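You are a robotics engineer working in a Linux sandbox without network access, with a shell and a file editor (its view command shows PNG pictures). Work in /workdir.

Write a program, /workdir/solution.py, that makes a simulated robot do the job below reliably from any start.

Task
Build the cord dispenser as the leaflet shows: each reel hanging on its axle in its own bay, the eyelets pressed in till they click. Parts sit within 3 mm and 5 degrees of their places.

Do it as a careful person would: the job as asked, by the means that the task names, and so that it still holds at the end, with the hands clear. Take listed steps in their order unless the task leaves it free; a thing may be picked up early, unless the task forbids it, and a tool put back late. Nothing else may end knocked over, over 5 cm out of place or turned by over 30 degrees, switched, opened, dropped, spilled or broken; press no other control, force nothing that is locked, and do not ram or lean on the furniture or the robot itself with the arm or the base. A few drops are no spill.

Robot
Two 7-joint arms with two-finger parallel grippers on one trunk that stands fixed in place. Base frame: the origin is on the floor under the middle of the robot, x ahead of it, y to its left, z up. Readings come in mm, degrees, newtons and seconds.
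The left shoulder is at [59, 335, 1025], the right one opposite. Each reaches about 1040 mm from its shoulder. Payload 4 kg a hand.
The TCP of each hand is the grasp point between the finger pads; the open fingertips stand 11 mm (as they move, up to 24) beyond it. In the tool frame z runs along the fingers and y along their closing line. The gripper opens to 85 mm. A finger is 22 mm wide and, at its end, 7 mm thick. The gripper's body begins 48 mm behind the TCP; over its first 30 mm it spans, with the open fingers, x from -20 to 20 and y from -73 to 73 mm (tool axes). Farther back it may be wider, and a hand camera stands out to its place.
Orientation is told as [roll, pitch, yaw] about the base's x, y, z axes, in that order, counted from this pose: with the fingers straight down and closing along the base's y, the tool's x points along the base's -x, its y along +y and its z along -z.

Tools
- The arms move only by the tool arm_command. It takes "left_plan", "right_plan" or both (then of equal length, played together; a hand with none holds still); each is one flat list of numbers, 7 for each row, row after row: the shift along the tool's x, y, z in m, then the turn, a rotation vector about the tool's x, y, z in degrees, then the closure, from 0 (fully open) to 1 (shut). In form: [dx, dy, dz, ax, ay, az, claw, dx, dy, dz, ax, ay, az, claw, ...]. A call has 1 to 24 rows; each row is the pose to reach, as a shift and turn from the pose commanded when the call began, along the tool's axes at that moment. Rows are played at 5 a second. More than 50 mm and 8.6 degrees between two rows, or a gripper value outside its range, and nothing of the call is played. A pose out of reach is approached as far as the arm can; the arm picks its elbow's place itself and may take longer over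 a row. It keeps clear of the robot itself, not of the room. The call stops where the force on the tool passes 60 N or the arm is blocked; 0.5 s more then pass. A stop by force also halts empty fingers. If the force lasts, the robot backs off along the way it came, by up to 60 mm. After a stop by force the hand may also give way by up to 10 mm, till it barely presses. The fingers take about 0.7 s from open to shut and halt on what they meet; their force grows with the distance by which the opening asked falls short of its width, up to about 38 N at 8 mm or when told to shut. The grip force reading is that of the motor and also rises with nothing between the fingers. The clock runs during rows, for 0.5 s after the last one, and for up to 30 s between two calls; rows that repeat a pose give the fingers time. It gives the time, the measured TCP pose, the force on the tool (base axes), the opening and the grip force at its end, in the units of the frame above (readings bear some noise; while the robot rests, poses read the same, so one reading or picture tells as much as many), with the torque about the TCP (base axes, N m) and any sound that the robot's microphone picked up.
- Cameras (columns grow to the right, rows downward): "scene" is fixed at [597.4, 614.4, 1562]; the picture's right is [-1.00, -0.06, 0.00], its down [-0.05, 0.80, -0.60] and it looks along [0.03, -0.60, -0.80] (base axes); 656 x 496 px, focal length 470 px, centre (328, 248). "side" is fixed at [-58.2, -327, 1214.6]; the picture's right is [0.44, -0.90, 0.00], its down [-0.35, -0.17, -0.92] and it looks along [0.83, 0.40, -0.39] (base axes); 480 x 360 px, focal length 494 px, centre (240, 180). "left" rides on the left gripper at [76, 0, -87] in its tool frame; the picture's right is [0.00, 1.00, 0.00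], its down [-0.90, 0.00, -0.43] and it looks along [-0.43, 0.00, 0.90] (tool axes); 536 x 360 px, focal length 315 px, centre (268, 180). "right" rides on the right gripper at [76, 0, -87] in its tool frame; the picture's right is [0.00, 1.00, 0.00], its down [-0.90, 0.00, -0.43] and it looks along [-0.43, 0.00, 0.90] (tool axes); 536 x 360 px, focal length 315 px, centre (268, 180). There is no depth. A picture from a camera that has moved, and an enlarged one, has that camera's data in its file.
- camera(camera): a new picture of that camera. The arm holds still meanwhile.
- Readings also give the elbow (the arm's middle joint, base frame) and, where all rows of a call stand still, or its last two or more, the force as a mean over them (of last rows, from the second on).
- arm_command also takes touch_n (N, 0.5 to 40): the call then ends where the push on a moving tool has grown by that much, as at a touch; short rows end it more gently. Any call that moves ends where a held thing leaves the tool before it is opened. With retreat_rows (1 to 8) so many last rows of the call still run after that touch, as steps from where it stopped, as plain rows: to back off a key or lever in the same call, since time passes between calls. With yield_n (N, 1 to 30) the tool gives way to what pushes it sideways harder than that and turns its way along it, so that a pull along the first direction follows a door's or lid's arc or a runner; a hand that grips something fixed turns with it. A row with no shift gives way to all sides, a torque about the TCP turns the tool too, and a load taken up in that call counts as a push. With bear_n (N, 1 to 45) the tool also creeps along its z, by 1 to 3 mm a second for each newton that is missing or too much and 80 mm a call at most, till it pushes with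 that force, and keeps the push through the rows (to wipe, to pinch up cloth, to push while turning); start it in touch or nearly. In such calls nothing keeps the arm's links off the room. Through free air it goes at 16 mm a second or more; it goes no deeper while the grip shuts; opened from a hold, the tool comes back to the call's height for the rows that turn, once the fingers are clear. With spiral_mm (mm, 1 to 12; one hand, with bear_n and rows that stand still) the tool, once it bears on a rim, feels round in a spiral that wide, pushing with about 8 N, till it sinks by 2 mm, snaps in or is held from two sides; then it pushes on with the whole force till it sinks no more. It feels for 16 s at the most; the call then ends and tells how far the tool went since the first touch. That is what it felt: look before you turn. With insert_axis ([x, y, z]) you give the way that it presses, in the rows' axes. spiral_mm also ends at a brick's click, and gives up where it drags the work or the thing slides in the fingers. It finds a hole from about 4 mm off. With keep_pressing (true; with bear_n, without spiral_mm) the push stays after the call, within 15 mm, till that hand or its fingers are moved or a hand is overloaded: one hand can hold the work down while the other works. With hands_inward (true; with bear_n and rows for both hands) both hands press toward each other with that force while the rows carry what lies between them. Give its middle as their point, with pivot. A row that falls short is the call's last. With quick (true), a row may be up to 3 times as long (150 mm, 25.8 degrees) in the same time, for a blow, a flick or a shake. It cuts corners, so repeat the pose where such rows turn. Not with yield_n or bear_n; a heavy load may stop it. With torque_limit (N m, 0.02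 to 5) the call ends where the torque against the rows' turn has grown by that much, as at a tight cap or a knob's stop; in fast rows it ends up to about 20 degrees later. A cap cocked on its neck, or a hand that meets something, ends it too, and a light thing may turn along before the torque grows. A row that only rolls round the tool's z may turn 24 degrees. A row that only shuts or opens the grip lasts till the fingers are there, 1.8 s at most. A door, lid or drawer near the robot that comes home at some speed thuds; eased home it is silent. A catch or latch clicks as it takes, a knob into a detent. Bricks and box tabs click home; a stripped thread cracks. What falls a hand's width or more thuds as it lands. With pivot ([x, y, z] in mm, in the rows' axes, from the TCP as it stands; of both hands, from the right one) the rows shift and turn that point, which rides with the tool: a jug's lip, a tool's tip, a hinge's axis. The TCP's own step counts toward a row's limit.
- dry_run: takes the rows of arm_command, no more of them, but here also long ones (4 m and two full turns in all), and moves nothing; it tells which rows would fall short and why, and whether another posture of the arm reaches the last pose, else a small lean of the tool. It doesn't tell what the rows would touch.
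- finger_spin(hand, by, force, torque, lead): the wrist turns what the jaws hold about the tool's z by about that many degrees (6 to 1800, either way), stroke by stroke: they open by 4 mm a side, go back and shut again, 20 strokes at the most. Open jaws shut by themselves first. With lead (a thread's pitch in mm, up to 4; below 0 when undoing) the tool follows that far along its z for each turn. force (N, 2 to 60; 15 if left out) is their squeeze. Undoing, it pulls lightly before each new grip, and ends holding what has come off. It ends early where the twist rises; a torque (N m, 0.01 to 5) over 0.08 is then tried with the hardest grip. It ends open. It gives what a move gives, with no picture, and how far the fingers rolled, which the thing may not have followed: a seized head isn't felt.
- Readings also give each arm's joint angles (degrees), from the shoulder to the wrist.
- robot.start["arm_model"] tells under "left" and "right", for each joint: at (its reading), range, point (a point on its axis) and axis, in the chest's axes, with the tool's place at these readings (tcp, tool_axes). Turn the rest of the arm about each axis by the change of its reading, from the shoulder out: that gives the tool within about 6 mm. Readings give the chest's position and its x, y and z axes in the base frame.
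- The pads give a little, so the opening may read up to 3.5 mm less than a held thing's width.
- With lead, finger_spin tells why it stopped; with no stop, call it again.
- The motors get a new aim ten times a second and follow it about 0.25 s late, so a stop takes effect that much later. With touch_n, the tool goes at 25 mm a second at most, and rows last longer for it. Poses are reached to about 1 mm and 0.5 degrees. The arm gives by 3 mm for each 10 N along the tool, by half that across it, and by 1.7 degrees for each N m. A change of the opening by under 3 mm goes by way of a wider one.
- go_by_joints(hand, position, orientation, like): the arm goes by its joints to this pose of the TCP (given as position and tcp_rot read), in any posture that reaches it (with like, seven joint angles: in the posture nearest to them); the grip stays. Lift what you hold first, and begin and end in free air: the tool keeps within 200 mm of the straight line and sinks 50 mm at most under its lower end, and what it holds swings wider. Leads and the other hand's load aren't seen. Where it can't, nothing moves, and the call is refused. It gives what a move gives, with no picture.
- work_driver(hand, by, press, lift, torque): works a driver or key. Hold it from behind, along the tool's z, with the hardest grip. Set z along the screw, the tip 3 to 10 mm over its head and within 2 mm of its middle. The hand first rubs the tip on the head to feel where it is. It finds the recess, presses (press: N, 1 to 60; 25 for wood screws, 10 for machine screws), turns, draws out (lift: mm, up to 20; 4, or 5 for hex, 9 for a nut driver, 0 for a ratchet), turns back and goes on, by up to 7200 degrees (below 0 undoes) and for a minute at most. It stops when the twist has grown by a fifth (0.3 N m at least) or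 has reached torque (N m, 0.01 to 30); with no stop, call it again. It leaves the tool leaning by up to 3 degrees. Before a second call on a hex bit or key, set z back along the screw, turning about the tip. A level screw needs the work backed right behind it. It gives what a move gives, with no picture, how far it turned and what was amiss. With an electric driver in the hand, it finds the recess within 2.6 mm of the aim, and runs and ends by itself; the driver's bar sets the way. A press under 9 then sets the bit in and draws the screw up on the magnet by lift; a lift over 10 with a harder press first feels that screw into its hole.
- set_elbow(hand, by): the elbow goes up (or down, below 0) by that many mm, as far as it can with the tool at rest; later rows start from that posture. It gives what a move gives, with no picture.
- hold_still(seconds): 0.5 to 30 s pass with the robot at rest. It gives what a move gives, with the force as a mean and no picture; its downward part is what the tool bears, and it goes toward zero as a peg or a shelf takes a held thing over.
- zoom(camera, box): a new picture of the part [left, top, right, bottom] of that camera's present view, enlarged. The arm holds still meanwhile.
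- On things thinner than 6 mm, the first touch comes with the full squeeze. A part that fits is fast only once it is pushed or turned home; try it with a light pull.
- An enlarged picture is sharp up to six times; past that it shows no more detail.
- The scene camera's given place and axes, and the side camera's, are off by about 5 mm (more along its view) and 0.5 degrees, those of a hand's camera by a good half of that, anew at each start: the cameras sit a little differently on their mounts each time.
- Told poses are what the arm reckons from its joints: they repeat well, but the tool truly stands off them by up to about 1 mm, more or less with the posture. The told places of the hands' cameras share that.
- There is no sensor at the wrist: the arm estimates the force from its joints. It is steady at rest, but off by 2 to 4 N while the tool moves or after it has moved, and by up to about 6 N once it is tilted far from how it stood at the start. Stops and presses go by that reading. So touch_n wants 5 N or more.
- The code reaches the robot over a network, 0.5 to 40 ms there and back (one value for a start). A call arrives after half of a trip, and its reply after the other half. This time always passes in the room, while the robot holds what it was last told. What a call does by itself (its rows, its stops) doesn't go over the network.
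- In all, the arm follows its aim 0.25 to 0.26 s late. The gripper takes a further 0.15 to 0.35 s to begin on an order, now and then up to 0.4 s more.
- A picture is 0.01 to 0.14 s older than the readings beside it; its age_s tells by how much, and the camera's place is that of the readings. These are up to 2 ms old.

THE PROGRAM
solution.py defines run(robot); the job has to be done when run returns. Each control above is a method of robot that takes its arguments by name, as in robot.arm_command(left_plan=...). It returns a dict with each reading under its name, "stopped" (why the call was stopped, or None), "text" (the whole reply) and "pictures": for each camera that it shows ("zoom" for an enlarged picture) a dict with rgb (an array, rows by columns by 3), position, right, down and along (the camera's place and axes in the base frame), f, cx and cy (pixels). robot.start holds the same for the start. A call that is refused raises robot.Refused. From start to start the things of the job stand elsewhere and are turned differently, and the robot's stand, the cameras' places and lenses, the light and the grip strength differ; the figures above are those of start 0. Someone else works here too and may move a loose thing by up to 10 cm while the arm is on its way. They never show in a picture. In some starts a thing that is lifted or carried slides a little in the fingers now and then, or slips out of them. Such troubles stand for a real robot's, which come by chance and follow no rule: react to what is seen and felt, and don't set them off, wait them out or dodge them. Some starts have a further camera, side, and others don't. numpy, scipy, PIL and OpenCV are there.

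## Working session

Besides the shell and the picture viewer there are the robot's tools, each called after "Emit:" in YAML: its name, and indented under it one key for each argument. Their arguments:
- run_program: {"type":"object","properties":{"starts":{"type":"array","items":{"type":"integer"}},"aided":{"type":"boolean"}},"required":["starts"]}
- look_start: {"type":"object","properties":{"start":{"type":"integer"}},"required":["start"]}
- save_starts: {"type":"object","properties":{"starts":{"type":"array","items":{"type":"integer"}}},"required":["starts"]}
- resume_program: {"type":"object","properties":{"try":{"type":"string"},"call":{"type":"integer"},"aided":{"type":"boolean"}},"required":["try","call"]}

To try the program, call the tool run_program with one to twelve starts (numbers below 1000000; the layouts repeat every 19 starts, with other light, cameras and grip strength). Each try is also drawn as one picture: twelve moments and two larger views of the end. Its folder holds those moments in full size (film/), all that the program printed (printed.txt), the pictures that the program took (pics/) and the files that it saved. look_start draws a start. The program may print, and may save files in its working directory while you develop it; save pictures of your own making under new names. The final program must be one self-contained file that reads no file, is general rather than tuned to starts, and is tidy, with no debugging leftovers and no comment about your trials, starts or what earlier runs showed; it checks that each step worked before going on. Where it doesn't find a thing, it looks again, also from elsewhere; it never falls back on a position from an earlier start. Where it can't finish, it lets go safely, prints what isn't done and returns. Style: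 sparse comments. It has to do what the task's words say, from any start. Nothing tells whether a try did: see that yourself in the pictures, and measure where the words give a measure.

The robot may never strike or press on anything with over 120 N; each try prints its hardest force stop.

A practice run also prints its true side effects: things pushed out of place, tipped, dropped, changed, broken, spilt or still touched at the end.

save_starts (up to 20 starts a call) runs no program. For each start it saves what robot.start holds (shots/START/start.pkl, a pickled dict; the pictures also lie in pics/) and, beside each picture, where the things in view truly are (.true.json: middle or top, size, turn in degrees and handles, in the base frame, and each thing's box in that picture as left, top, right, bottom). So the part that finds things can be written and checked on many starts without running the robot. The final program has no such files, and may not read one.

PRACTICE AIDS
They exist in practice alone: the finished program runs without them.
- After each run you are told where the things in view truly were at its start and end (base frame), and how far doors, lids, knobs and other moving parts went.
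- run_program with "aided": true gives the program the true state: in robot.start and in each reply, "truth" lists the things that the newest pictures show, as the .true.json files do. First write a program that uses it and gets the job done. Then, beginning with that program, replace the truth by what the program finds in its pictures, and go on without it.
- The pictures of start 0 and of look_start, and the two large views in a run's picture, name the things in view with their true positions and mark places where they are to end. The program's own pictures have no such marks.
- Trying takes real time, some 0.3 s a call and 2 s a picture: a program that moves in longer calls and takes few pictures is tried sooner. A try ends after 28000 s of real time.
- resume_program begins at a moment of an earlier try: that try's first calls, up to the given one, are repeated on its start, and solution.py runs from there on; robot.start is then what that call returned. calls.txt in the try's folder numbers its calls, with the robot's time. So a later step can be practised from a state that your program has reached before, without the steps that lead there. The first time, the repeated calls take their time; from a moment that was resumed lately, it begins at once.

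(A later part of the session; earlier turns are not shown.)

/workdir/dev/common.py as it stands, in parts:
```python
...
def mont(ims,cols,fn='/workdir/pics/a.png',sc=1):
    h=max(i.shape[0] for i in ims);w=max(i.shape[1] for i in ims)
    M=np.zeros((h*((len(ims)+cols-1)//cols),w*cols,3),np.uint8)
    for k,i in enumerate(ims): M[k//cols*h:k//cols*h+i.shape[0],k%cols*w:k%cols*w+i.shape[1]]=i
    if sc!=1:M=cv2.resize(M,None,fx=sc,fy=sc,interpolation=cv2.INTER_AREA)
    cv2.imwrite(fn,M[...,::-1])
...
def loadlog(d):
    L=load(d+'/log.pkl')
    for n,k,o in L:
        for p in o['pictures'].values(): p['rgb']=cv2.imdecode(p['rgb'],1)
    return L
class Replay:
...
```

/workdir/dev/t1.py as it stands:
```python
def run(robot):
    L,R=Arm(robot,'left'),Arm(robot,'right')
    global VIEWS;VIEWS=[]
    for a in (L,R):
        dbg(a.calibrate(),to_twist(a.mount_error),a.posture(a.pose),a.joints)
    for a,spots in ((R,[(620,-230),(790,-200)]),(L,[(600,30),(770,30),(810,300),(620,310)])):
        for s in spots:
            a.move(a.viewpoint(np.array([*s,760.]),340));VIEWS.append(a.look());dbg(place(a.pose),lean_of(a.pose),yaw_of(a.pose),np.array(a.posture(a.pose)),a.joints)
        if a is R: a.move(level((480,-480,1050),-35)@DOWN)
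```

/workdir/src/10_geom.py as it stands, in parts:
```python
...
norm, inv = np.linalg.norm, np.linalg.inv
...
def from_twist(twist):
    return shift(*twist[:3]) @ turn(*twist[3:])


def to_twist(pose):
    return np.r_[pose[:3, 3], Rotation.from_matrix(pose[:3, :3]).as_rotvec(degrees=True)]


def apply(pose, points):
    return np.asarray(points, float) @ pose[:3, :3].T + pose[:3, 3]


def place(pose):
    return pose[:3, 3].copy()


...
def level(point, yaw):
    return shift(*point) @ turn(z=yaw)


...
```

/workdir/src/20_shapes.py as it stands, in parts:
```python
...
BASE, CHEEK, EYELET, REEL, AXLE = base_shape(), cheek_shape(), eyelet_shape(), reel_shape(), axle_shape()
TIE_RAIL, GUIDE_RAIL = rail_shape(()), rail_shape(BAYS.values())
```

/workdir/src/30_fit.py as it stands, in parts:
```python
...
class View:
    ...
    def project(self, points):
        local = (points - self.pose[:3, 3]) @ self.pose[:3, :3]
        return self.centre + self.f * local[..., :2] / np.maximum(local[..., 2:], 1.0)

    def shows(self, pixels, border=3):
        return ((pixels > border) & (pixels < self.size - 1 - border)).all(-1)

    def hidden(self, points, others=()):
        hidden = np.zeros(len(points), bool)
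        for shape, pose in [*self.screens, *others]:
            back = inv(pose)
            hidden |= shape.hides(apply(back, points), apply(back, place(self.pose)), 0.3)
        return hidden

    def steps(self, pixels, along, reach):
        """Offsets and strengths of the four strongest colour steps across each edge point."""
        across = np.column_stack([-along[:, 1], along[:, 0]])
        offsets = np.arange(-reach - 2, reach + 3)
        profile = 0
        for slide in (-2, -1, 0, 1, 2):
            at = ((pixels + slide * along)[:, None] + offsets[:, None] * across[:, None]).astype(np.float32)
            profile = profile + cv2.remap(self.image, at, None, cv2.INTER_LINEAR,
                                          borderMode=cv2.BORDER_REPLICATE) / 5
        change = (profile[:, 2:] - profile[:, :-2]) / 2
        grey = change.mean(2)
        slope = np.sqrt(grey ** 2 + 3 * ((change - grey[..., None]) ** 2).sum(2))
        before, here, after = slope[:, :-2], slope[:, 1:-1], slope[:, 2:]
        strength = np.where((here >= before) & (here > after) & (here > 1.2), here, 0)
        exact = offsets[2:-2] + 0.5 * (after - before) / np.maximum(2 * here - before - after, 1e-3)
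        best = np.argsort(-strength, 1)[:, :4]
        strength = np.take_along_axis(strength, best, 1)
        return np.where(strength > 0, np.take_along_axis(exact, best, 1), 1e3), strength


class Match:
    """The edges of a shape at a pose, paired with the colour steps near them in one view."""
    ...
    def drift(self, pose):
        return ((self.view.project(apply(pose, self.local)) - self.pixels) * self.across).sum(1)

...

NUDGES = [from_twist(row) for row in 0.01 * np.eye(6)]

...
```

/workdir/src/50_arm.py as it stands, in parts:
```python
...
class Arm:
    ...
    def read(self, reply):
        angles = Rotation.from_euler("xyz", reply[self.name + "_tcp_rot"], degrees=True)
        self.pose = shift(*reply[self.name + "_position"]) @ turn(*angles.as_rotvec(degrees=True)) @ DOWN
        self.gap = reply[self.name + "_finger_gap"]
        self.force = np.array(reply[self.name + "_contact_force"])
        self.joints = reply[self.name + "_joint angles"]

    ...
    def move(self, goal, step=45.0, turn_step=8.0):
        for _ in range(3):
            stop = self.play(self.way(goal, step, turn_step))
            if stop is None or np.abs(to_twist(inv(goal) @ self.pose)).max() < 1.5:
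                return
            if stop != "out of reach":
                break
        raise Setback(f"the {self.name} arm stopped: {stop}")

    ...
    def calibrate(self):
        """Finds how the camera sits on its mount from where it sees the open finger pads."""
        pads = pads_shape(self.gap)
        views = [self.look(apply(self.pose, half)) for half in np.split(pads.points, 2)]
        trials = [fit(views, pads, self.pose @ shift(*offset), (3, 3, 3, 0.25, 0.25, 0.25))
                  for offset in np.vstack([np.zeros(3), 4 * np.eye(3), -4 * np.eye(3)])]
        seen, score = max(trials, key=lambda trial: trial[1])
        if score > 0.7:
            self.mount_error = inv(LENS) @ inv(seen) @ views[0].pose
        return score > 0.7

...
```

Emit:
run_program:
  starts: [1,2,3,6,8,11,12,16]
  aided: true

```text
start 1: the program ran to its end; ended at 15 s after 17 calls; force stops 0; side effects: none; picture: runs/006_start1/film.png
truly, at the start (base frame, mm): dispenser base middle [757.0, 37.0, 750.0], turned -98.0 degrees; side cheek middle [598.0, 184.0, 775.0], turned -70.0 degrees; side cheek middle [578.0, 269.0, 775.0], turned -91.0 degrees; side cheek middle [737.0, 216.0, 775.0], turned -98.0 degrees; side cheek middle [770.0, 281.0, 775.0], turned -96.0 degrees; steel axle middle [677.0, -274.0, 761.0], turned 169.0 degrees; red reel middle [680.0, -179.0, 776.0], turned -177.0 degrees; steel axle middle [731.0, -285.0, 761.0], turned 169.0 degrees; yellow reel middle [765.0, -174.0, 776.0], turned -177.0 degrees; steel axle middle [785.0, -296.0, 761.0], turned 169.0 degrees; blue reel middle [595.0, -184.0, 776.0], turned -177.0 degrees; guide rail middle [545.0, 21.0, 759.0], turned -98.0 degrees; tie rail middle [599.0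, 13.0, 757.0], turned -98.0 degrees; cord eyelet middle [665.0, 377.0, 755.0], turned -79.0 degrees; cord eyelet middle [714.0, 386.0, 755.0], turned -79.0 degrees; cord eyelet middle [764.0, 395.0, 755.0], turned -79.0 degrees
truly, at the end (base frame, mm): dispenser base middle [757.0, 37.0, 750.0], turned -98.0 degrees; side cheek middle [598.0, 184.0, 775.0], turned -70.0 degrees; side cheek middle [578.0, 269.0, 775.0], turned -91.0 degrees; side cheek middle [737.0, 216.0, 775.0], turned -98.0 degrees; side cheek middle [770.0, 281.0, 775.0], turned -96.0 degrees; steel axle middle [677.0, -274.0, 761.0], turned 169.0 degrees; red reel middle [680.0, -179.0, 776.0], turned -177.0 degrees; steel axle middle [731.0, -285.0, 761.0], turned 169.0 degrees; yellow reel middle [765.0, -174.0, 776.0], turned -177.0 degrees; steel axle middle [785.0, -296.0, 761.0], turned 169.0 degrees; blue reel middle [595.0, -184.0, 776.0], turned -177.0 degrees; guide rail middle [545.0, 21.0, 759.0], turned -98.0 degrees; tie rail middle [599.0, 13.0, 757.0], turned -98.0 degrees; cord eyelet middle [665.0, 377.0, 755.0], turned -79.0 degrees; cord eyelet middle [714.0, 386.0, 755.0], turned -79.0 degrees; cord eyelet middle [764.0, 395.0, 755.0], turned -79.0 degrees

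start 2: the program ran to its end; ended at 15 s after 17 calls; force stops 0; side effects: none; picture: runs/006_start2/film.png
truly, at the start (base frame, mm): dispenser base middle [764.0, 43.0, 750.0], turned -94.0 degrees; side cheek middle [587.0, 190.0, 775.0], turned -89.0 degrees; side cheek middle [579.0, 257.0, 775.0], turned -88.0 degrees; side cheek middle [722.0, 218.0, 775.0], turned -83.0 degrees; side cheek middle [767.0, 276.0, 775.0], turned -95.0 degrees; steel axle middle [609.0, -301.0, 761.0], turned -166.0 degrees; red reel middle [721.0, -160.0, 776.0], turned -172.0 degrees; steel axle middle [663.0, -288.0, 761.0], turned -166.0 degrees; yellow reel middle [805.0, -148.0, 776.0], turned -172.0 degrees; steel axle middle [716.0, -275.0, 761.0], turned -166.0 degrees; blue reel middle [637.0, -172.0, 776.0], turned -172.0 degrees; guide rail middle [564.0, 38.0, 759.0], turned -99.0 degrees; tie rail middle [617.0, 29.0, 757.0], turned -99.0 degrees; cord eyelet middle [602.0, 377.0, 755.0], turned -111.0 degrees; cord eyelet middle [648.0, 359.0, 755.0], turned -111.0 degrees; cord eyelet middle [695.0, 341.0, 755.0], turned -111.0 degrees
truly, at the end (base frame, mm): dispenser base middle [764.0, 43.0, 750.0], turned -94.0 degrees; side cheek middle [587.0, 190.0, 775.0], turned -89.0 degrees; side cheek middle [579.0, 257.0, 775.0], turned -88.0 degrees; side cheek middle [722.0, 218.0, 775.0], turned -83.0 degrees; side cheek middle [767.0, 276.0, 775.0], turned -95.0 degrees; steel axle middle [609.0, -301.0, 761.0], turned -166.0 degrees; red reel middle [721.0, -160.0, 776.0], turned -172.0 degrees; steel axle middle [663.0, -288.0, 761.0], turned -166.0 degrees; yellow reel middle [805.0, -148.0, 776.0], turned -172.0 degrees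; steel axle middle [716.0, -275.0, 761.0], turned -166.0 degrees; blue reel middle [637.0, -172.0, 776.0], turned -172.0 degrees; guide rail middle [564.0, 38.0, 759.0], turned -99.0 degrees; tie rail middle [617.0, 29.0, 757.0], turned -99.0 degrees; cord eyelet middle [602.0, 377.0, 755.0], turned -111.0 degrees; cord eyelet middle [648.0, 359.0, 755.0], turned -111.0 degrees; cord eyelet middle [695.0, 341.0, 755.0], turned -111.0 degrees

start 3: the program ran to its end; ended at 15 s after 17 calls; force stops 0; side effects: none; picture: runs/006_start3/film.png
truly, at the start (base frame, mm): dispenser base middle [730.0, 45.0, 750.0], turned -94.0 degrees; side cheek middle [599.0, 229.0, 775.0], turned -92.0 degrees; side cheek middle [583.0, 288.0, 775.0], turned -94.0 degrees; side cheek middle [758.0, 216.0, 775.0], turned -79.0 degrees; side cheek middle [820.0, 288.0, 775.0], turned -84.0 degrees; steel axle middle [632.0, -304.0, 761.0], turned -169.0 degrees; red reel middle [625.0, -174.0, 776.0], turned -173.0 degrees; steel axle middle [686.0, -294.0, 761.0], turned -169.0 degrees; yellow reel middle [710.0, -163.0, 776.0], turned -173.0 degrees; steel axle middle [740.0, -283.0, 761.0], turned -169.0 degrees; blue reel middle [541.0, -184.0, 776.0], turned -173.0 degrees; guide rail middle [532.0, 53.0, 759.0], turned -83.0 degrees; tie rail middle [586.0, 60.0, 757.0], turned -83.0 degrees; cord eyelet middle [670.0, 399.0, 755.0], turned -124.0 degrees; cord eyelet middle [712.0, 371.0, 755.0], turned -124.0 degrees; cord eyelet middle [753.0, 343.0, 755.0], turned -124.0 degrees
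truly, at the end (base frame, mm): dispenser base middle [730.0, 45.0, 750.0], turned -94.0 degrees; side cheek middle [599.0, 229.0, 775.0], turned -92.0 degrees; side cheek middle [583.0, 288.0, 775.0], turned -94.0 degrees; side cheek middle [758.0, 216.0, 775.0], turned -79.0 degrees; side cheek middle [820.0, 288.0, 775.0], turned -84.0 degrees; steel axle middle [632.0, -304.0, 761.0], turned -169.0 degrees; red reel middle [625.0, -174.0, 776.0], turned -173.0 degrees; steel axle middle [686.0, -294.0, 761.0], turned -169.0 degrees; yellow reel middle [710.0, -163.0, 776.0], turned -173.0 degrees; steel axle middle [740.0, -283.0, 761.0], turned -169.0 degrees; blue reel middle [541.0, -184.0, 776.0], turned -173.0 degrees; guide rail middle [532.0, 53.0, 759.0], turned -83.0 degrees; tie rail middle [586.0, 60.0, 757.0], turned -83.0 degrees; cord eyelet middle [670.0, 399.0, 755.0], turned -124.0 degrees; cord eyelet middle [712.0, 371.0, 755.0], turned -124.0 degrees; cord eyelet middle [753.0, 343.0, 755.0], turned -124.0 degrees

start 6: the program ran to its end; ended at 15 s after 17 calls; force stops 0; side effects: none; picture: runs/006_start6/film.png
truly, at the start (base frame, mm): dispenser base middle [730.0, 27.0, 750.0], turned -92.0 degrees; side cheek middle [576.0, 170.0, 775.0], turned -102.0 degrees; side cheek middle [608.0, 268.0, 775.0], turned -100.0 degrees; side cheek middle [744.0, 202.0, 775.0], turned -81.0 degrees; side cheek middle [800.0, 264.0, 775.0], turned -71.0 degrees; steel axle middle [592.0, -265.0, 761.0], turned 153.0 degrees; red reel middle [721.0, -180.0, 776.0], turned 177.0 degrees; steel axle middle [641.0, -290.0, 761.0], turned 153.0 degrees; yellow reel middle [806.0, -185.0, 776.0], turned 177.0 degrees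; steel axle middle [690.0, -315.0, 761.0], turned 153.0 degrees; blue reel middle [636.0, -175.0, 776.0], turned 177.0 degrees; guide rail middle [526.0, -6.0, 759.0], turned -91.0 degrees; tie rail middle [580.0, -7.0, 757.0], turned -91.0 degrees; cord eyelet middle [636.0, 354.0, 755.0], turned -60.0 degrees; cord eyelet middle [679.0, 379.0, 755.0], turned -60.0 degrees; cord eyelet middle [722.0, 404.0, 755.0], turned -60.0 degrees
truly, at the end (base frame, mm): dispenser base middle [730.0, 27.0, 750.0], turned -92.0 degrees; side cheek middle [576.0, 170.0, 775.0], turned -102.0 degrees; side cheek middle [608.0, 268.0, 775.0], turned -100.0 degrees; side cheek middle [744.0, 202.0, 775.0], turned -81.0 degrees; side cheek middle [800.0, 264.0, 775.0], turned -71.0 degrees; steel axle middle [592.0, -265.0, 761.0], turned 153.0 degrees; red reel middle [721.0, -180.0, 776.0], turned 177.0 degrees; steel axle middle [641.0, -290.0, 761.0], turned 153.0 degrees; yellow reel middle [806.0, -185.0, 776.0], turned 177.0 degrees; steel axle middle [690.0, -315.0, 761.0], turned 153.0 degrees; blue reel middle [636.0, -175.0, 776.0], turned 177.0 degrees; guide rail middle [526.0, -6.0, 759.0], turned -91.0 degrees; tie rail middle [580.0, -7.0, 757.0], turned -91.0 degrees; cord eyelet middle [636.0, 354.0, 755.0], turned -60.0 degrees; cord eyelet middle [679.0, 379.0, 755.0], turned -60.0 degrees; cord eyelet middle [722.0, 404.0, 755.0], turned -60.0 degrees

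start 8: the program ran to its end; ended at 14 s after 17 calls; force stops 0; side effects: none; picture: runs/006_start8/film.png
truly, at the start (base frame, mm): dispenser base middle [767.0, 32.0, 750.0], turned -65.0 degrees; side cheek middle [611.0, 225.0, 775.0], turned -94.0 degrees; side cheek middle [598.0, 294.0, 775.0], turned -92.0 degrees; side cheek middle [770.0, 221.0, 775.0], turned -92.0 degrees; side cheek middle [743.0, 291.0, 775.0], turned -91.0 degrees; steel axle middle [614.0, -268.0, 761.0], turned -177.0 degrees; red reel middle [718.0, -181.0, 776.0], turned 179.0 degrees; steel axle middle [669.0, -265.0, 761.0], turned -177.0 degrees; yellow reel middle [803.0, -182.0, 776.0], turned 179.0 degrees; steel axle middle [724.0, -262.0, 761.0], turned -177.0 degrees; blue reel middle [633.0, -179.0, 776.0], turned 179.0 degrees; guide rail middle [522.0, 58.0, 759.0], turned -89.0 degrees; tie rail middle [576.0, 59.0, 757.0], turned -89.0 degrees; cord eyelet middle [627.0, 344.0, 755.0], turned -64.0 degrees; cord eyelet middle [672.0, 365.0, 755.0], turned -64.0 degrees; cord eyelet middle [717.0, 387.0, 755.0], turned -64.0 degrees
truly, at the end (base frame, mm): dispenser base middle [767.0, 32.0, 750.0], turned -65.0 degrees; side cheek middle [611.0, 225.0, 775.0], turned -94.0 degrees; side cheek middle [598.0, 294.0, 775.0], turned -92.0 degrees; side cheek middle [770.0, 221.0, 775.0], turned -92.0 degrees; side cheek middle [743.0, 291.0, 775.0], turned -91.0 degrees; steel axle middle [614.0, -268.0, 761.0], turned -177.0 degrees; red reel middle [718.0, -181.0, 776.0], turned 179.0 degrees; steel axle middle [669.0, -265.0, 761.0], turned -177.0 degrees; yellow reel middle [803.0, -182.0, 776.0], turned 179.0 degrees;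 steel axle middle [724.0, -262.0, 761.0], turned -177.0 degrees; blue reel middle [633.0, -179.0, 776.0], turned 179.0 degrees; guide rail middle [522.0, 58.0, 759.0], turned -89.0 degrees; tie rail middle [576.0, 59.0, 757.0], turned -89.0 degrees; cord eyelet middle [627.0, 344.0, 755.0], turned -64.0 degrees; cord eyelet middle [672.0, 365.0, 755.0], turned -64.0 degrees; cord eyelet middle [717.0, 387.0, 755.0], turned -64.0 degrees

start 11: the program ran to its end; ended at 15 s after 17 calls; force stops 0; side effects: none; picture: runs/006_start11/film.png
truly, at the start (base frame, mm): dispenser base middle [708.0, 50.0, 750.0], turned -90.0 degrees; side cheek middle [597.0, 224.0, 775.0], turned -84.0 degrees; side cheek middle [588.0, 276.0, 775.0], turned -93.0 degrees; side cheek middle [804.0, 216.0, 775.0], turned -92.0 degrees; side cheek middle [817.0, 273.0, 775.0], turned -113.0 degrees; steel axle middle [636.0, -286.0, 761.0], turned -153.0 degrees; red reel middle [725.0, -145.0, 776.0], turned -179.0 degrees; steel axle middle [686.0, -261.0, 761.0], turned -153.0 degrees; yellow reel middle [810.0, -143.0, 776.0], turned -179.0 degrees; steel axle middle [735.0, -237.0, 761.0], turned -153.0 degrees; blue reel middle [640.0, -147.0, 776.0], turned -179.0 degrees; guide rail middle [534.0, 29.0, 759.0], turned -91.0 degrees; tie rail middle [588.0, 29.0, 757.0], turned -91.0 degrees; cord eyelet middle [666.0, 362.0, 755.0], turned -74.0 degrees; cord eyelet middle [714.0, 376.0, 755.0], turned -74.0 degrees; cord eyelet middle [762.0, 390.0, 755.0], turned -74.0 degrees
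truly, at the end (base frame, mm): dispenser base middle [708.0, 50.0, 750.0], turned -90.0 degrees; side cheek middle [597.0, 224.0, 775.0], turned -84.0 degrees; side cheek middle [588.0, 276.0, 775.0], turned -93.0 degrees; side cheek middle [804.0, 216.0, 775.0], turned -92.0 degrees; side cheek middle [817.0, 273.0, 775.0], turned -113.0 degrees; steel axle middle [636.0, -286.0, 761.0], turned -153.0 degrees; red reel middle [725.0, -145.0, 776.0], turned -179.0 degrees; steel axle middle [686.0, -261.0, 761.0], turned -153.0 degrees; yellow reel middle [810.0, -143.0, 776.0], turned -179.0 degrees; steel axle middle [735.0, -237.0, 761.0], turned -153.0 degrees; blue reel middle [640.0, -147.0, 776.0], turned -179.0 degrees; guide rail middle [534.0, 29.0, 759.0], turned -91.0 degrees; tie rail middle [588.0, 29.0, 757.0], turned -91.0 degrees; cord eyelet middle [666.0, 362.0, 755.0], turned -74.0 degrees; cord eyelet middle [714.0, 376.0, 755.0], turned -74.0 degrees; cord eyelet middle [762.0, 390.0, 755.0], turned -74.0 degrees

start 12: the program ran to its end; ended at 15 s after 17 calls; force stops 0; side effects: none; picture: runs/006_start12/film.png
truly, at the start (base frame, mm): dispenser base middle [735.0, 36.0, 750.0], turned -89.0 degrees; side cheek middle [568.0, 214.0, 775.0], turned -100.0 degrees; side cheek middle [572.0, 276.0, 775.0], turned -81.0 degrees; side cheek middle [699.0, 223.0, 775.0], turned -94.0 degrees; side cheek middle [888.0, 253.0, 775.0], turned -79.0 degrees; steel axle middle [671.0, -317.0, 761.0], turned -163.0 degrees; red reel middle [681.0, -166.0, 776.0], turned 172.0 degrees; steel axle middle [724.0, -301.0, 761.0], turned -163.0 degrees; yellow reel middle [765.0, -178.0, 776.0], turned 172.0 degrees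; steel axle middle [776.0, -285.0, 761.0], turned -163.0 degrees; blue reel middle [597.0, -153.0, 776.0], turned 172.0 degrees; guide rail middle [527.0, 32.0, 759.0], turned -91.0 degrees; tie rail middle [581.0, 31.0, 757.0], turned -91.0 degrees; cord eyelet middle [615.0, 403.0, 755.0], turned -121.0 degrees; cord eyelet middle [658.0, 377.0, 755.0], turned -121.0 degrees; cord eyelet middle [701.0, 352.0, 755.0], turned -121.0 degrees
truly, at the end (base frame, mm): dispenser base middle [735.0, 36.0, 750.0], turned -89.0 degrees; side cheek middle [568.0, 214.0, 775.0], turned -100.0 degrees; side cheek middle [572.0, 276.0, 775.0], turned -81.0 degrees; side cheek middle [699.0, 223.0, 775.0], turned -94.0 degrees; side cheek middle [888.0, 253.0, 775.0], turned -79.0 degrees; steel axle middle [671.0, -317.0, 761.0], turned -163.0 degrees; red reel middle [681.0, -166.0, 776.0], turned 172.0 degrees; steel axle middle [724.0, -301.0, 761.0], turned -163.0 degrees; yellow reel middle [765.0, -178.0, 776.0], turned 172.0 degrees; steel axle middle [776.0, -285.0, 761.0], turned -163.0 degrees; blue reel middle [597.0, -153.0, 776.0], turned 172.0 degrees; guide rail middle [527.0, 32.0, 759.0], turned -91.0 degrees; tie rail middle [581.0, 31.0, 757.0], turned -91.0 degrees; cord eyelet middle [615.0, 403.0, 755.0], turned -121.0 degrees; cord eyelet middle [658.0, 377.0, 755.0], turned -121.0 degrees; cord eyelet middle [701.0, 352.0, 755.0], turned -121.0 degrees

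start 16: the program ran to its end; ended at 15 s after 17 calls; force stops 0; side effects: none; picture: runs/006_start16/film.png
truly, at the start (base frame, mm): dispenser base middle [732.0, 32.0, 750.0], turned -88.0 degrees; side cheek middle [593.0, 228.0, 775.0], turned -90.0 degrees; side cheek middle [610.0, 285.0, 775.0], turned -93.0 degrees; side cheek middle [727.0, 192.0, 775.0], turned -87.0 degrees; side cheek middle [825.0, 279.0, 775.0], turned -120.0 degrees; steel axle middle [628.0, -291.0, 761.0], turned 171.0 degrees; red reel middle [712.0, -165.0, 776.0], turned -173.0 degrees; steel axle middle [683.0, -300.0, 761.0], turned 171.0 degrees; yellow reel middle [796.0, -155.0, 776.0], turned -173.0 degrees; steel axle middle [737.0, -309.0, 761.0], turned 171.0 degrees; blue reel middle [628.0, -175.0, 776.0], turned -173.0 degrees; guide rail middle [568.0, 41.0, 759.0], turned -87.0 degrees; tie rail middle [622.0, 44.0, 757.0], turned -87.0 degrees; cord eyelet middle [586.0, 335.0, 755.0], turned -80.0 degrees; cord eyelet middle [635.0, 344.0, 755.0], turned -80.0 degrees; cord eyelet middle [685.0, 353.0, 755.0], turned -80.0 degrees
truly, at the end (base frame, mm): dispenser base middle [732.0, 32.0, 750.0], turned -88.0 degrees; side cheek middle [593.0, 228.0, 775.0], turned -90.0 degrees; side cheek middle [610.0, 285.0, 775.0], turned -93.0 degrees; side cheek middle [727.0, 192.0, 775.0], turned -87.0 degrees; side cheek middle [825.0, 279.0, 775.0], turned -120.0 degrees; steel axle middle [628.0, -291.0, 761.0], turned 171.0 degrees; red reel middle [712.0, -165.0, 776.0], turned -173.0 degrees; steel axle middle [683.0, -300.0, 761.0], turned 171.0 degrees; yellow reel middle [796.0, -155.0, 776.0], turned -173.0 degrees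; steel axle middle [737.0, -309.0, 761.0], turned 171.0 degrees; blue reel middle [628.0, -175.0, 776.0], turned -173.0 degrees; guide rail middle [568.0, 41.0, 759.0], turned -87.0 degrees; tie rail middle [622.0, 44.0, 757.0], turned -87.0 degrees; cord eyelet middle [586.0, 335.0, 755.0], turned -80.0 degrees; cord eyelet middle [635.0, 344.0, 755.0], turned -80.0 degrees; cord eyelet middle [685.0, 353.0, 755.0], turned -80.0 degrees
```

```bash
cd /workdir; cat runs/006*/dbg.txt; grep -h -E "True|False|TEXT" runs/0{07,08,09,1}*/dbg.txt | cut -c1-60
```

```text
[2] True [-0.48 -0.99  1.76  0.02 -0.04 -0.02] (np.float64(560.6762080868054), np.float64(87.54883713682081), np.float64(143.80512870810773)) [-24.1, 24.0, -52.9, 80.9, 19.0, 84.4, 151.8]
[4] True [-2.93 -2.03 -1.09  0.08 -0.07 -0.15] (np.float64(573.5317475086309), np.float64(79.87470822648561), np.float64(133.3396691527603)) [-1.9, 33.7, -40.6, 77.9, 21.7, 76.3, 141.1]
[6] [ 587.6 -228.2  995. ] [ 0.21  0.08 -0.  ] -4.3 [607.03  82.89 142.44] [-8.7, 38.5, -38.2, 68.8, 22.8, 80.0, 148.6]
[8] [ 725.3 -203.2  988.1] [ 1.36 -7.93  0.  ] -4.56 [690.04  85.45 150.88] [0.4, 52.9, -34.4, 40.5, 28.5, 83.9, 153.4]
[11] [568.1  37.5 994.2] [ 0.02  0.1  -0.  ] -14.2 [653.6   88.34 146.42] [11.4, 47.8, -46.8, 55.3, 32.7, 88.1, 145.9]
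[13] [678.7  60.2 976.6] [ -6.27 -14.46   0.  ] -8.36 [645.14  69.6  144.71] [5.3, 48.9, -44.6, 57.9, 37.5, 69.1, 145.0]
[15] [745.  295.  988.5] [-0.62 -7.91  0.  ] 12.25 [699.86  87.47 152.8 ] [-7.6, 55.6, -39.4, 36.1, 33.1, 86.9, 153.3]
[17] [586.9 311.6 995.1] [-0.01 -0.2   0.  ] -2.4 [597.98  81.87 157.17] [-22.7, 39.9, -48.6, 71.2, 29.2, 80.9, 159.1]
[17] real 15.21 cpu 1.34
[2] True [-1.43 -0.32  2.28  0.21 -0.09  0.04] (np.float64(531.2708066513724), np.float64(81.49494137073916), np.float64(143.26680821877022)) [-31.9, 27.9, -63.2, 87.9, 25.1, 79.8, 146.9]
[4] False [0. 0. 0. 0. 0. 0.] (np.float64(554.6881195771189), np.float64(77.05779627738409), np.float64(133.95887915540317)) [-7.5, 33.6, -45.0, 82.5, 24.0, 73.8, 140.6]
[6] [ 587.1 -227.7  994.7] [ 0.21  0.08 -0.  ] -4.4 [607.12  82.89 142.31] [-10.4, 39.5, -42.2, 68.8, 25.4, 80.7, 146.7]
[8] [ 725.3 -203.3  989.4] [ 1.28 -8.02  0.  ] -4.37 [690.75  85.66 151.17] [-0.3, 53.5, -37.9, 40.2, 31.6, 84.7, 152.5]
[11] [568.5  37.7 994.5] [ 0.17  0.27 -0.  ] -14.3 [655.57  88.88 146.79] [9.8, 49.9, -53.4, 54.7, 37.8, 90.4, 143.6]
[13] [679.   59.9 976.3] [ -6.16 -14.37   0.  ] -8.34 [646.64  69.93 144.87] [3.6, 50.9, -51.0, 57.6, 43.2, 71.2, 142.3]
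[15] [745.2 294.6 987.2] [-0.28 -7.95  0.  ] 12.47 [700.19  87.51 152.47] [-8.8, 56.9, -46.5, 36.2, 39.6, 88.1, 150.9]
[17] [586.4 311.5 995.7] [ 0.08 -0.4   0.  ] -2.6 [597.57  81.76 157.27] [-25.7, 42.4, -56.5, 71.5, 34.7, 82.8, 155.4]
[17] real 16.39 cpu 1.25
[2] True [-0.59 -2.49 -1.23  0.03  0.06  0.03] (np.float64(531.538448828649), np.float64(85.53987402636058), np.float64(129.25959021852327)) [2.1, 13.7, -26.8, 88.2, 6.7, 79.5, 150.6]
[4] True [-4.22 -1.25  2.73  0.03  0.03 -0.17] (np.float64(565.4250525047505), np.float64(88.36477942016806), np.float64(126.62211712085907)) [5.4, 19.7, -32.5, 80.1, 10.5, 83.2, 142.4]
[6] [ 587.4 -228.2  994.7] [-0.08  0.31  0.  ] -4.4 [607.51  83.27 142.21] [-3.4, 36.3, -27.1, 68.9, 15.9, 78.7, 153.3]
[8] [ 725.2 -203.4  987.5] [ 1.41 -7.53  0.  ] -4.47 [691.13  85.99 151.2 ] [3.1, 51.8, -24.8, 39.9, 20.3, 83.4, 156.7]
[11] [567.7  38.1 995.1] [ 0.24  0.14 -0.  ] -14.6 [652.58  88.5  146.49] [18.3, 43.4, -27.1, 55.6, 18.4, 84.8, 154.0]
[13] [681.1  68.1 976.5] [ -6.3  -14.71   0.  ] -23.2 [641.14  68.84 159.67] [10.1, 45.0, -28.9, 59.0, 23.8, 64.8, 167.2]
[15] [745.  294.8 989.1] [-0.43 -7.97  0.  ] 12.06 [697.77  87.1  152.49] [-3.4, 53.0, -21.9, 36.5, 18.2, 84.6, 158.5]
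[17] [586.8 311.6 995.6] [ 0.09 -0.3   0.  ] -2.6 [595.64  81.66 157.04] [-12.6, 34.3, -26.4, 71.9, 15.0, 76.8, 169.5]
[17] real 15.97 cpu 1.4
[2] True [-1.76 -0.11  0.02 -0.05 -0.    0.02] (np.float64(545.3450912506851), np.float64(85.25091828715951), np.float64(144.49573215919457)) [-29.9, 24.6, -58.3, 84.6, 21.0, 82.5, 151.2]
[4] False [0. 0. 0. 0. 0. 0.] (np.float64(554.4525333072037), np.float64(83.46362806060131), np.float64(140.60386785433272)) [-25.6, 32.9, -66.1, 82.4, 30.0, 83.9, 139.9]
[6] [ 587.4 -227.6  994.1] [-0.19  0.12  0.  ] -4.4 [608.84  83.24 142.27] [-15.7, 44.7, -57.7, 68.4, 36.7, 85.1, 139.2]
[8] [ 727.1 -194.8  988.6] [ 1.59 -7.77  0.  ] -19.36 [695.82  86.69 136.47] [-1.5, 56.5, -48.9, 38.2, 41.1, 87.8, 134.4]
[11] [568.4  38.3 994.5] [-0.07  0.12  0.  ] -14.1 [653.81  88.35 146.51] [10.4, 48.7, -50.0, 55.2, 35.0, 89.0, 144.7]
[13] [679.1  59.7 977.3] [ -6.24 -14.47   0.  ] -8.26 [646.32  69.83 144.75] [4.5, 49.8, -47.6, 57.7, 40.2, 70.0, 143.7]
[15] [745.1 294.8 988.5] [-0.38 -7.97  0.  ] 12.46 [700.23  87.57 152.54] [-8.3, 56.3, -43.9, 36.2, 37.3, 87.6, 151.6]
[17] [587.  311.2 995.2] [-0.  -0.1  0. ] -2.3 [599.09  82.09 157.15] [-24.3, 41.5, -53.0, 71.0, 32.3, 82.3, 156.9]
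[17] real 16.35 cpu 1.17
[2] False [0. 0. 0. 0. 0. 0.] (np.float64(521.2595226947897), np.float64(86.98550422466367), np.float64(133.26157543772686)) [-14.0, 10.7, -39.2, 90.3, 6.8, 81.4, 154.3]
[4] True [ 0.59 -3.12 -1.55  0.04 -0.01 -0.01] (np.float64(568.8822381720737), np.float64(80.021127538966), np.float64(134.28150201722454)) [-3.9, 32.5, -41.1, 79.1, 21.1, 76.3, 142.4]
[6] [ 586.6 -228.   995.4] [ 0.31  0.18 -0.  ] -4.2 [606.8   82.92 142.57] [-8.9, 38.4, -38.4, 68.9, 22.7, 80.1, 148.6]
[8] [ 725.5 -203.3  988.2] [ 1.7  -7.66  0.  ] -4.45 [691.41  85.84 151.4 ] [0.3, 53.1, -34.6, 39.9, 28.3, 84.4, 153.8]
[11] [567.3  37.6 995.1] [ 0.12  0.07 -0.  ] -14.4 [652.81  88.37 146.38] [14.8, 45.2, -36.8, 55.5, 25.3, 86.1, 149.9]
[13] [679.3  60.5 976.9] [ -6.22 -14.69   0.  ] -8.07 [643.89  69.33 144.12] [8.7, 46.4, -34.7, 58.4, 29.2, 66.3, 148.6]
[15] [744.8 294.9 987.9] [-0.41 -8.07  0.  ] 12.06 [697.82  86.89 152.52] [-5.5, 54.0, -30.3, 36.8, 25.4, 85.1, 155.8]
[17] [586.9 311.6 995.5] [-0.  -0.1  0. ] -2.6 [597.77  81.98 157.33] [-17.9, 36.7, -37.3, 71.5, 21.7, 78.5, 164.6]
[17] real 15.6 cpu 1.21
[2] False [0. 0. 0. 0. 0. 0.] (np.float64(557.2565367762571), np.float64(87.33649674794313), np.float64(144.18242991667992)) [-13.6, 18.9, -33.3, 82.1, 10.3, 82.1, 160.5]
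[4] False [0. 0. 0. 0. 0. 0.] (np.float64(531.3888500900258), np.float64(75.40322006031818), np.float64(136.66976321901382)) [-19.7, 34.0, -56.9, 87.9, 29.2, 74.1, 139.1]
[6] [ 587.3 -227.5  994.6] [ 0.1  -0.01  0.  ] -4.1 [607.89  82.92 142.61] [-14.1, 42.5, -52.0, 68.8, 32.3, 83.0, 142.3]
[8] [ 726.7 -194.6  988.1] [ 1.37 -7.8   0.  ] -19.36 [695.14  86.58 136.19] [-0.4, 55.3, -43.4, 38.5, 36.6, 86.6, 135.6]
[11] [571.1  46.  995.2] [-0.05 -0.09  0.  ] -29.5 [651.19  87.93 162.25] [13.8, 44.8, -36.4, 56.1, 24.8, 85.6, 166.1]
[13] [681.8  68.3 977. ] [ -6.33 -14.59   0.  ] -23.11 [643.68  69.24 160.1 ] [7.9, 46.3, -34.6, 58.5, 28.6, 66.2, 164.8]
[15] [745.6 294.6 988.6] [-0.47 -8.19  0.  ] 12.15 [698.47  86.95 152.54] [-4.8, 53.5, -27.2, 36.8, 22.8, 84.7, 156.6]
[17] [586.8 311.4 995.3] [-0.11 -0.3   0.  ] -2.6 [596.91  81.65 157.3 ] [-16.5, 35.8, -34.2, 71.8, 19.6, 77.7, 166.1]
[17] real 15.71 cpu 1.3
[2] True [ 0.18 -1.85 -0.94  0.04 -0.01 -0.01] (np.float64(561.5269628432815), np.float64(86.4698761373742), np.float64(142.0005622450422)) [-2.6, 19.4, -21.3, 81.1, 7.0, 80.8, 161.3]
[4] True [-2.56 -0.53  5.38  0.07 -0.04 -0.24] (np.float64(563.9472288955487), np.float64(84.63621062902268), np.float64(139.89163288879953)) [-18.0, 28.9, -53.4, 80.1, 23.0, 82.3, 145.2]
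[6] [ 586.8 -227.3  994.9] [-0. -0.  0.] -4.5 [607.47  82.95 142.06] [-12.3, 40.9, -47.2, 68.8, 29.0, 81.9, 144.1]
[8] [ 725.6 -203.2  988.4] [ 1.49 -7.74  0.  ] -4.46 [692.57  86.07 151.49] [-1.3, 54.6, -42.4, 39.6, 35.2, 85.9, 151.3]
[11] [571.1  45.8 995. ] [-0.14 -0.04  0.  ] -29.3 [650.17  87.74 161.91] [17.3, 43.1, -27.1, 56.3, 18.2, 84.1, 169.6]
[13] [681.1  68.2 977.1] [ -6.5  -14.51   0.  ] -23.43 [642.06  68.98 160.26] [11.2, 44.5, -25.9, 58.9, 20.9, 64.5, 169.1]
[15] [745.7 295.3 988.1] [-0.28 -7.95  0.  ] 12.47 [698.39  87.18 152.17] [-2.0, 52.6, -17.0, 36.5, 14.2, 84.1, 159.5]
[17] [586.7 311.6 995.4] [-0.11 -0.3   0.  ] -2.3 [595.67  81.54 156.9 ] [-11.3, 33.8, -23.5, 72.2, 13.1, 76.3, 170.6]
[17] real 15.64 cpu 1.26
[2] True [ 1.28  0.21  0.06  0.03 -0.06 -0.03] (np.float64(526.9950262559222), np.float64(78.1769091277882), np.float64(140.06444725989348)) [-7.9, 21.5, -27.3, 89.2, 10.1, 71.8, 159.0]
[4] True [ 0.71 -3.87 -1.93  0.05  0.1   0.04] (np.float64(564.4919443931675), np.float64(84.39075015631411), np.float64(139.3008518930338)) [-17.9, 29.9, -54.8, 79.9, 24.3, 82.4, 143.6]
[6] [ 587.6 -227.6  994.8] [ 0.01  0.1  -0.  ] -4.4 [608.46  83.15 142.33] [-12.7, 41.5, -48.6, 68.5, 30.1, 82.5, 143.6]
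[8] [ 727.5 -194.6  988.8] [ 1.61 -7.91  0.  ] -19.65 [694.93  86.4  135.99] [0.1, 54.8, -40.7, 38.5, 34.0, 86.0, 136.3]
[11] [570.5  45.8 994.8] [ 0.31 -0.06  0.  ] -29.6 [651.    88.17 162.05] [15.6, 44.1, -32.0, 56.0, 22.0, 85.2, 167.8]
[13] [681.   67.8 976.2] [ -6.34 -14.58   0.  ] -23.5 [642.18  69.01 160.17] [9.4, 45.4, -30.6, 58.9, 25.2, 65.2, 166.8]
[15] [745.1 294.9 988.6] [-0.47 -7.99  0.  ] 12.45 [698.17  87.1  152.19] [-3.8, 53.1, -23.4, 36.7, 19.4, 84.5, 157.6]
[17] [586.6 311.6 995.6] [ 0.09 -0.1   0.  ] -2.8 [597.04  81.98 157.37] [-13.5, 34.8, -28.3, 71.7, 16.2, 77.3, 168.8]
[17] real 16.41 cpu 1.11grep: runs/007*/dbg.txt: No such file or directory
grep: runs/008*/dbg.txt: No such file or directory
grep: runs/009*/dbg.txt: No such file or directory
grep: runs/01*/dbg.txt: No such file or directory
```

```bash
cd /workdir; cat > dev/c1.py <<'E'
exec(open('dev/common.py').read())
ims=[]
for s,k in((11,3),(3,1),(3,4),(2,1),(16,3),(3,6),(3,11),(3,13),(3,17)):
    L=loadlog(f'runs/006_start{s}');p=list(L[k][2]['pictures'].values())[0];ims.append(p['rgb'])
mont(ims,3)
E
python3 dev/c1.py
```

```text
(no output)
```

View /workdir/pics/a.png

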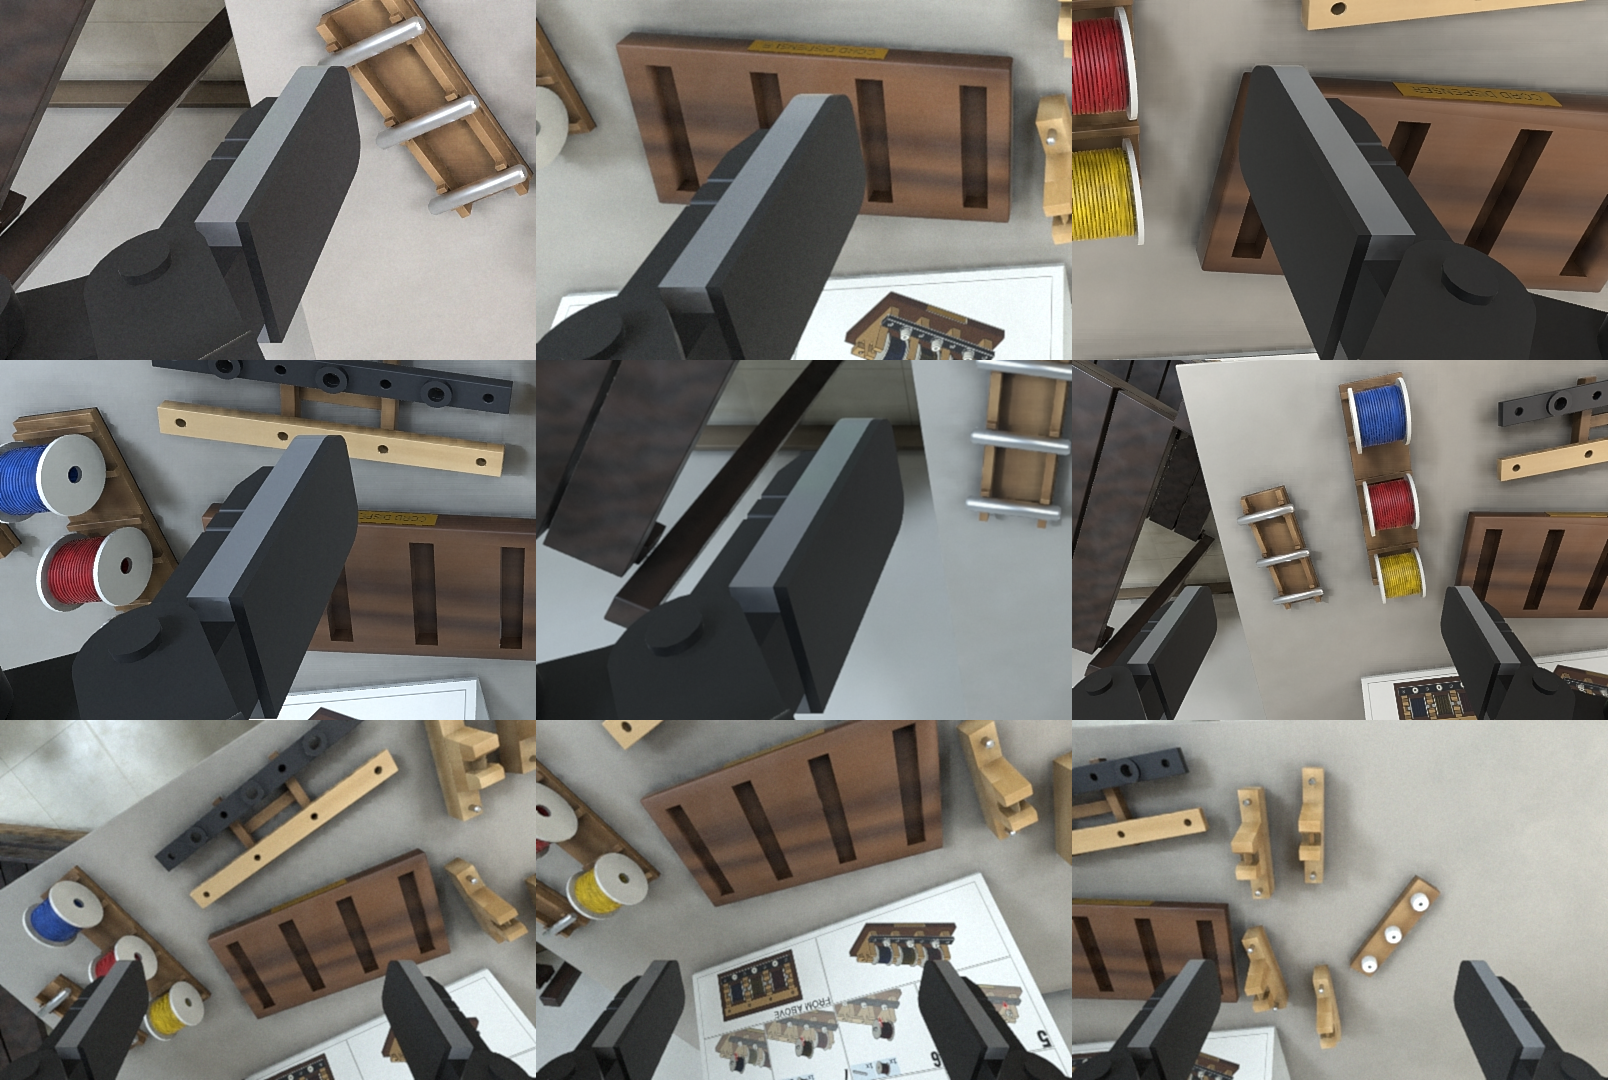

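```bash
cd /workdir; python3 - <<'E'
s=open('src/30_fit.py').read()
s=s[:s.index("NUDGES = ")]
s=s.replace("the four strongest","the six strongest").replace("[:, :4]","[:, :6]").replace("3, 70))","3, 110))")
s=s.rstrip()+'''

    def slopes(self, pose):
        return np.column_stack([self.drift(pose @ nudge) for nudge in NUDGES]) / (0.01 * self.scale[:, None])

    def votes(self, pose, twists, slack):
        """How well each of many small moves of the pose would agree with the steps."""
        bins = np.arange(-40, 41) * slack / 2
        misses = (self.offsets / self.scale[:, None])[..., None] - bins
        table = (self.merit[..., None] * np.exp(-0.5 * np.minimum((misses / slack) ** 2, 50))).max(1)
        index = np.clip(np.rint(self.slopes(pose) @ twists.T * 2 / slack) + 40, 0, 80).astype(int)
        return self.trust @ np.take_along_axis(table, index, 1)


NUDGES = [from_twist(row) for row in 0.01 * np.eye(6)]
SCATTER = np.vstack([np.zeros(6), np.random.default_rng(0).normal(size=(2500, 6))])


def fit(views, shape, pose, freedom, others=(), finest=0.2):
    """Moves a pose till the shape's edges lie on the pictures'. Returns it with a score from 0 to 1.

    freedom tells how far the pose may plausibly be off, along and about its own axes.
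    """
    start, freedom = pose, np.maximum(freedom, 1e-4)
    stiffness = np.diag(1 / freedom ** 2)
    levers = np.sqrt((shape.points ** 2).sum(1).mean() - (shape.points ** 2).mean(0))
    spread = np.hypot(freedom[:3].max(), (np.radians(freedom[3:]) * levers).max())
    for stage, slack in enumerate(np.geomspace(max(spread / 3, 0.5), finest, 4)[[0, 0, 1, 2, 3]]):
        matches = [Match(view, shape, pose, 3 * slack if stage else 3 * spread, others) for view in views]
        matches = [m for m in matches if len(m.local) > 5]
        if not matches:
            return start, 0.0
        if stage == 0:
            votes = sum(m.votes(pose, SCATTER * freedom, slack) for m in matches)
            pose = pose @ from_twist(freedom * SCATTER[np.argmax(votes * (1 - 0.004 * (SCATTER ** 2).sum(1)))])
            continue
        trust = np.concatenate([m.trust for m in matches])
        noise = np.concatenate([np.hypot(slack, 0.5 / m.scale) for m in matches])
        for _ in range(3):
            slopes = np.vstack([m.slopes(pose) - (m.drift(pose) / (0.01 * m.scale))[:, None] for m in matches])
            miss, agree = (np.concatenate(c) for c in zip(*(m.misses(pose, slack) for m in matches)))
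            weighted = slopes.T * (agree * trust / noise ** 2)
            pull = weighted @ miss - stiffness @ to_twist(inv(start) @ pose)
            pose = pose @ from_twist(np.linalg.solve(weighted @ slopes + stiffness, pull))
    return pose, agree @ trust / (trust.sum() + 3)

'''
s=s.replace("""        return np.column_stack([self.drift(pose @ nudge) for nudge in NUDGES]) / (0.01 * self.scale[:, None])""","""        moved = np.column_stack([self.drift(pose @ nudge) for nudge in NUDGES])
        return (moved - self.drift(pose)[:, None]) / (0.01 * self.scale[:, None])""")
s=s.replace("""        for _ in range(3):
            slopes = np.vstack([m.slopes(pose) - (m.drift(pose) / (0.01 * m.scale))[:, None] for m in matches])
""","""        slopes = np.vstack([m.slopes(pose) for m in matches])
        for _ in range(4):
""")
open('src/30_fit.py','w').write(s)
s=open('src/50_arm.py').read()
a=s.index("        trials = [fit(views, pads");b=s.index("        if score > 0.7")
s=s[:a]+"""        seen, score = max((fit(views, pads, self.pose, (spread,) * 3 + (0.2,) * 3, finest=0.05)
                           for spread in (1.5, 2.2, 3.0)), key=lambda trial: trial[1])
        dbg('cal', score)
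"""+s[b:]
open('src/50_arm.py','w').write(s)
E
cat > dev/c2.py <<'E'
exec(open('dev/common.py').read());exec(open('dev/t1.py').read())
def tpose(t):
    n=t['name'];c=np.array(t['centre'])
    if 'base' in n: return BASE,level(c-10*Z,t['yaw']+90)
    if 'cheek' in n: return CHEEK,level(c-35*Z,t['yaw']+90)
    if 'tie' in n: return TIE_RAIL,level(c-5*Z,t['yaw']+90)
    if 'guide' in n: return GUIDE_RAIL,level(c-7*Z,t['yaw']+90)
    if 'eye' in n: return EYELET,level(c-1.4*Z,0)
    return (REEL if 'reel' in n else AXLE),level(c,t['yaw']+180)
NAMES={id(BASE):'base',id(CHEEK):'cheek',id(TIE_RAIL):'tie',id(GUIDE_RAIL):'guide',id(EYELET):'eye',id(REEL):'reel',id(AXLE):'axle'}
if __name__=='__main__':
  _d=dbg;cal=[];res={};ALL={}
  def dbg(*a):
    if len(a)==4: cal.append(a[1])
    if len(a)==2: print(round(a[1],2),end=' ')
  for s in (1,2,3,6,8,11,12,16):
    r=Replay(f'runs/006_start{s}');run(r);ALL[s]=(VIEWS,r.start['truth'])
    for t in r.start['truth']:
        sh,P=tpose(t)
        for v in VIEWS:
            c=apply(P,sh.corners)
            if v.shows(v.project(c)).all() and not v.hidden(c).any() and norm(place(P)-place(v.pose))<420:
                Q,sc=fit([v],sh,P,(2,2,2,.3,.3,1) if sh in(BASE,CHEEK,TIE_RAIL,GUIDE_RAIL) else (2,2,1,0,0,1));res.setdefault(NAMES[id(sh)],[]).append(np.r_[to_twist(inv(P)@Q),sc])
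  print();print(np.mean(cal,0),np.std(cal,0))
  for k,v in res.items(): v=np.array(v);print(k,len(v),v.mean(0),v.std(0),v[:,6].min())
  pickle.dump({s:([(v.rgb,v.pose,v.screens[0][1]) for v in vs],t) for s,(vs,t) in ALL.items()},open('dev/survey.pkl','wb'))
E
time python3 dev/c2.py
```

```text
0.0 0.0 0.0 0.0 0.0 0.0 0.0 0.0 0.0 0.0 0.0 0.0 0.0 0.0 0.0 0.0 
[0. 0. 0. 0. 0. 0.] [0. 0. 0. 0. 0. 0.]
base 5 [ 1.08 -0.4   0.94 -0.13 -0.13  0.06  0.83] [1.91 1.68 2.91 0.1  0.2  0.41 0.02] 0.7999560204026592
cheek 37 [ 0.89  0.37  1.57 -0.02 -0.31  0.1   0.76] [2.   1.87 2.75 0.24 0.19 0.3  0.05] 0.6642544040259011
axle 38 [ 0.12  0.6  -0.41  0.    0.   -0.02  0.5 ] [2.9  2.67 0.9  0.   0.   0.62 0.05] 0.4078870609073854
reel 47 [ 0.76  0.54  0.69 -0.    0.   -0.06  0.64] [2.78 2.55 1.71 0.   0.   0.6  0.11] 0.2433937847247159
guide 6 [ 2.1   0.6   0.29  0.03 -0.46  0.18  0.75] [1.91 1.54 1.11 0.06 0.05 0.24 0.03] 0.7102204968688813
tie 8 [ 1.13  0.14  1.95 -0.03 -0.46  0.13  0.77] [2.34 1.54 2.68 0.08 0.13 0.2  0.05] 0.6739028931541975
eye 35 [ 1.6   0.82  0.02  0.   -0.    0.    0.79] [1.78 1.54 0.54 0.   0.   0.   0.05] 0.6585647013441038
real	0m7.363s
user	0m11.625s
sys	0m0.259s
```

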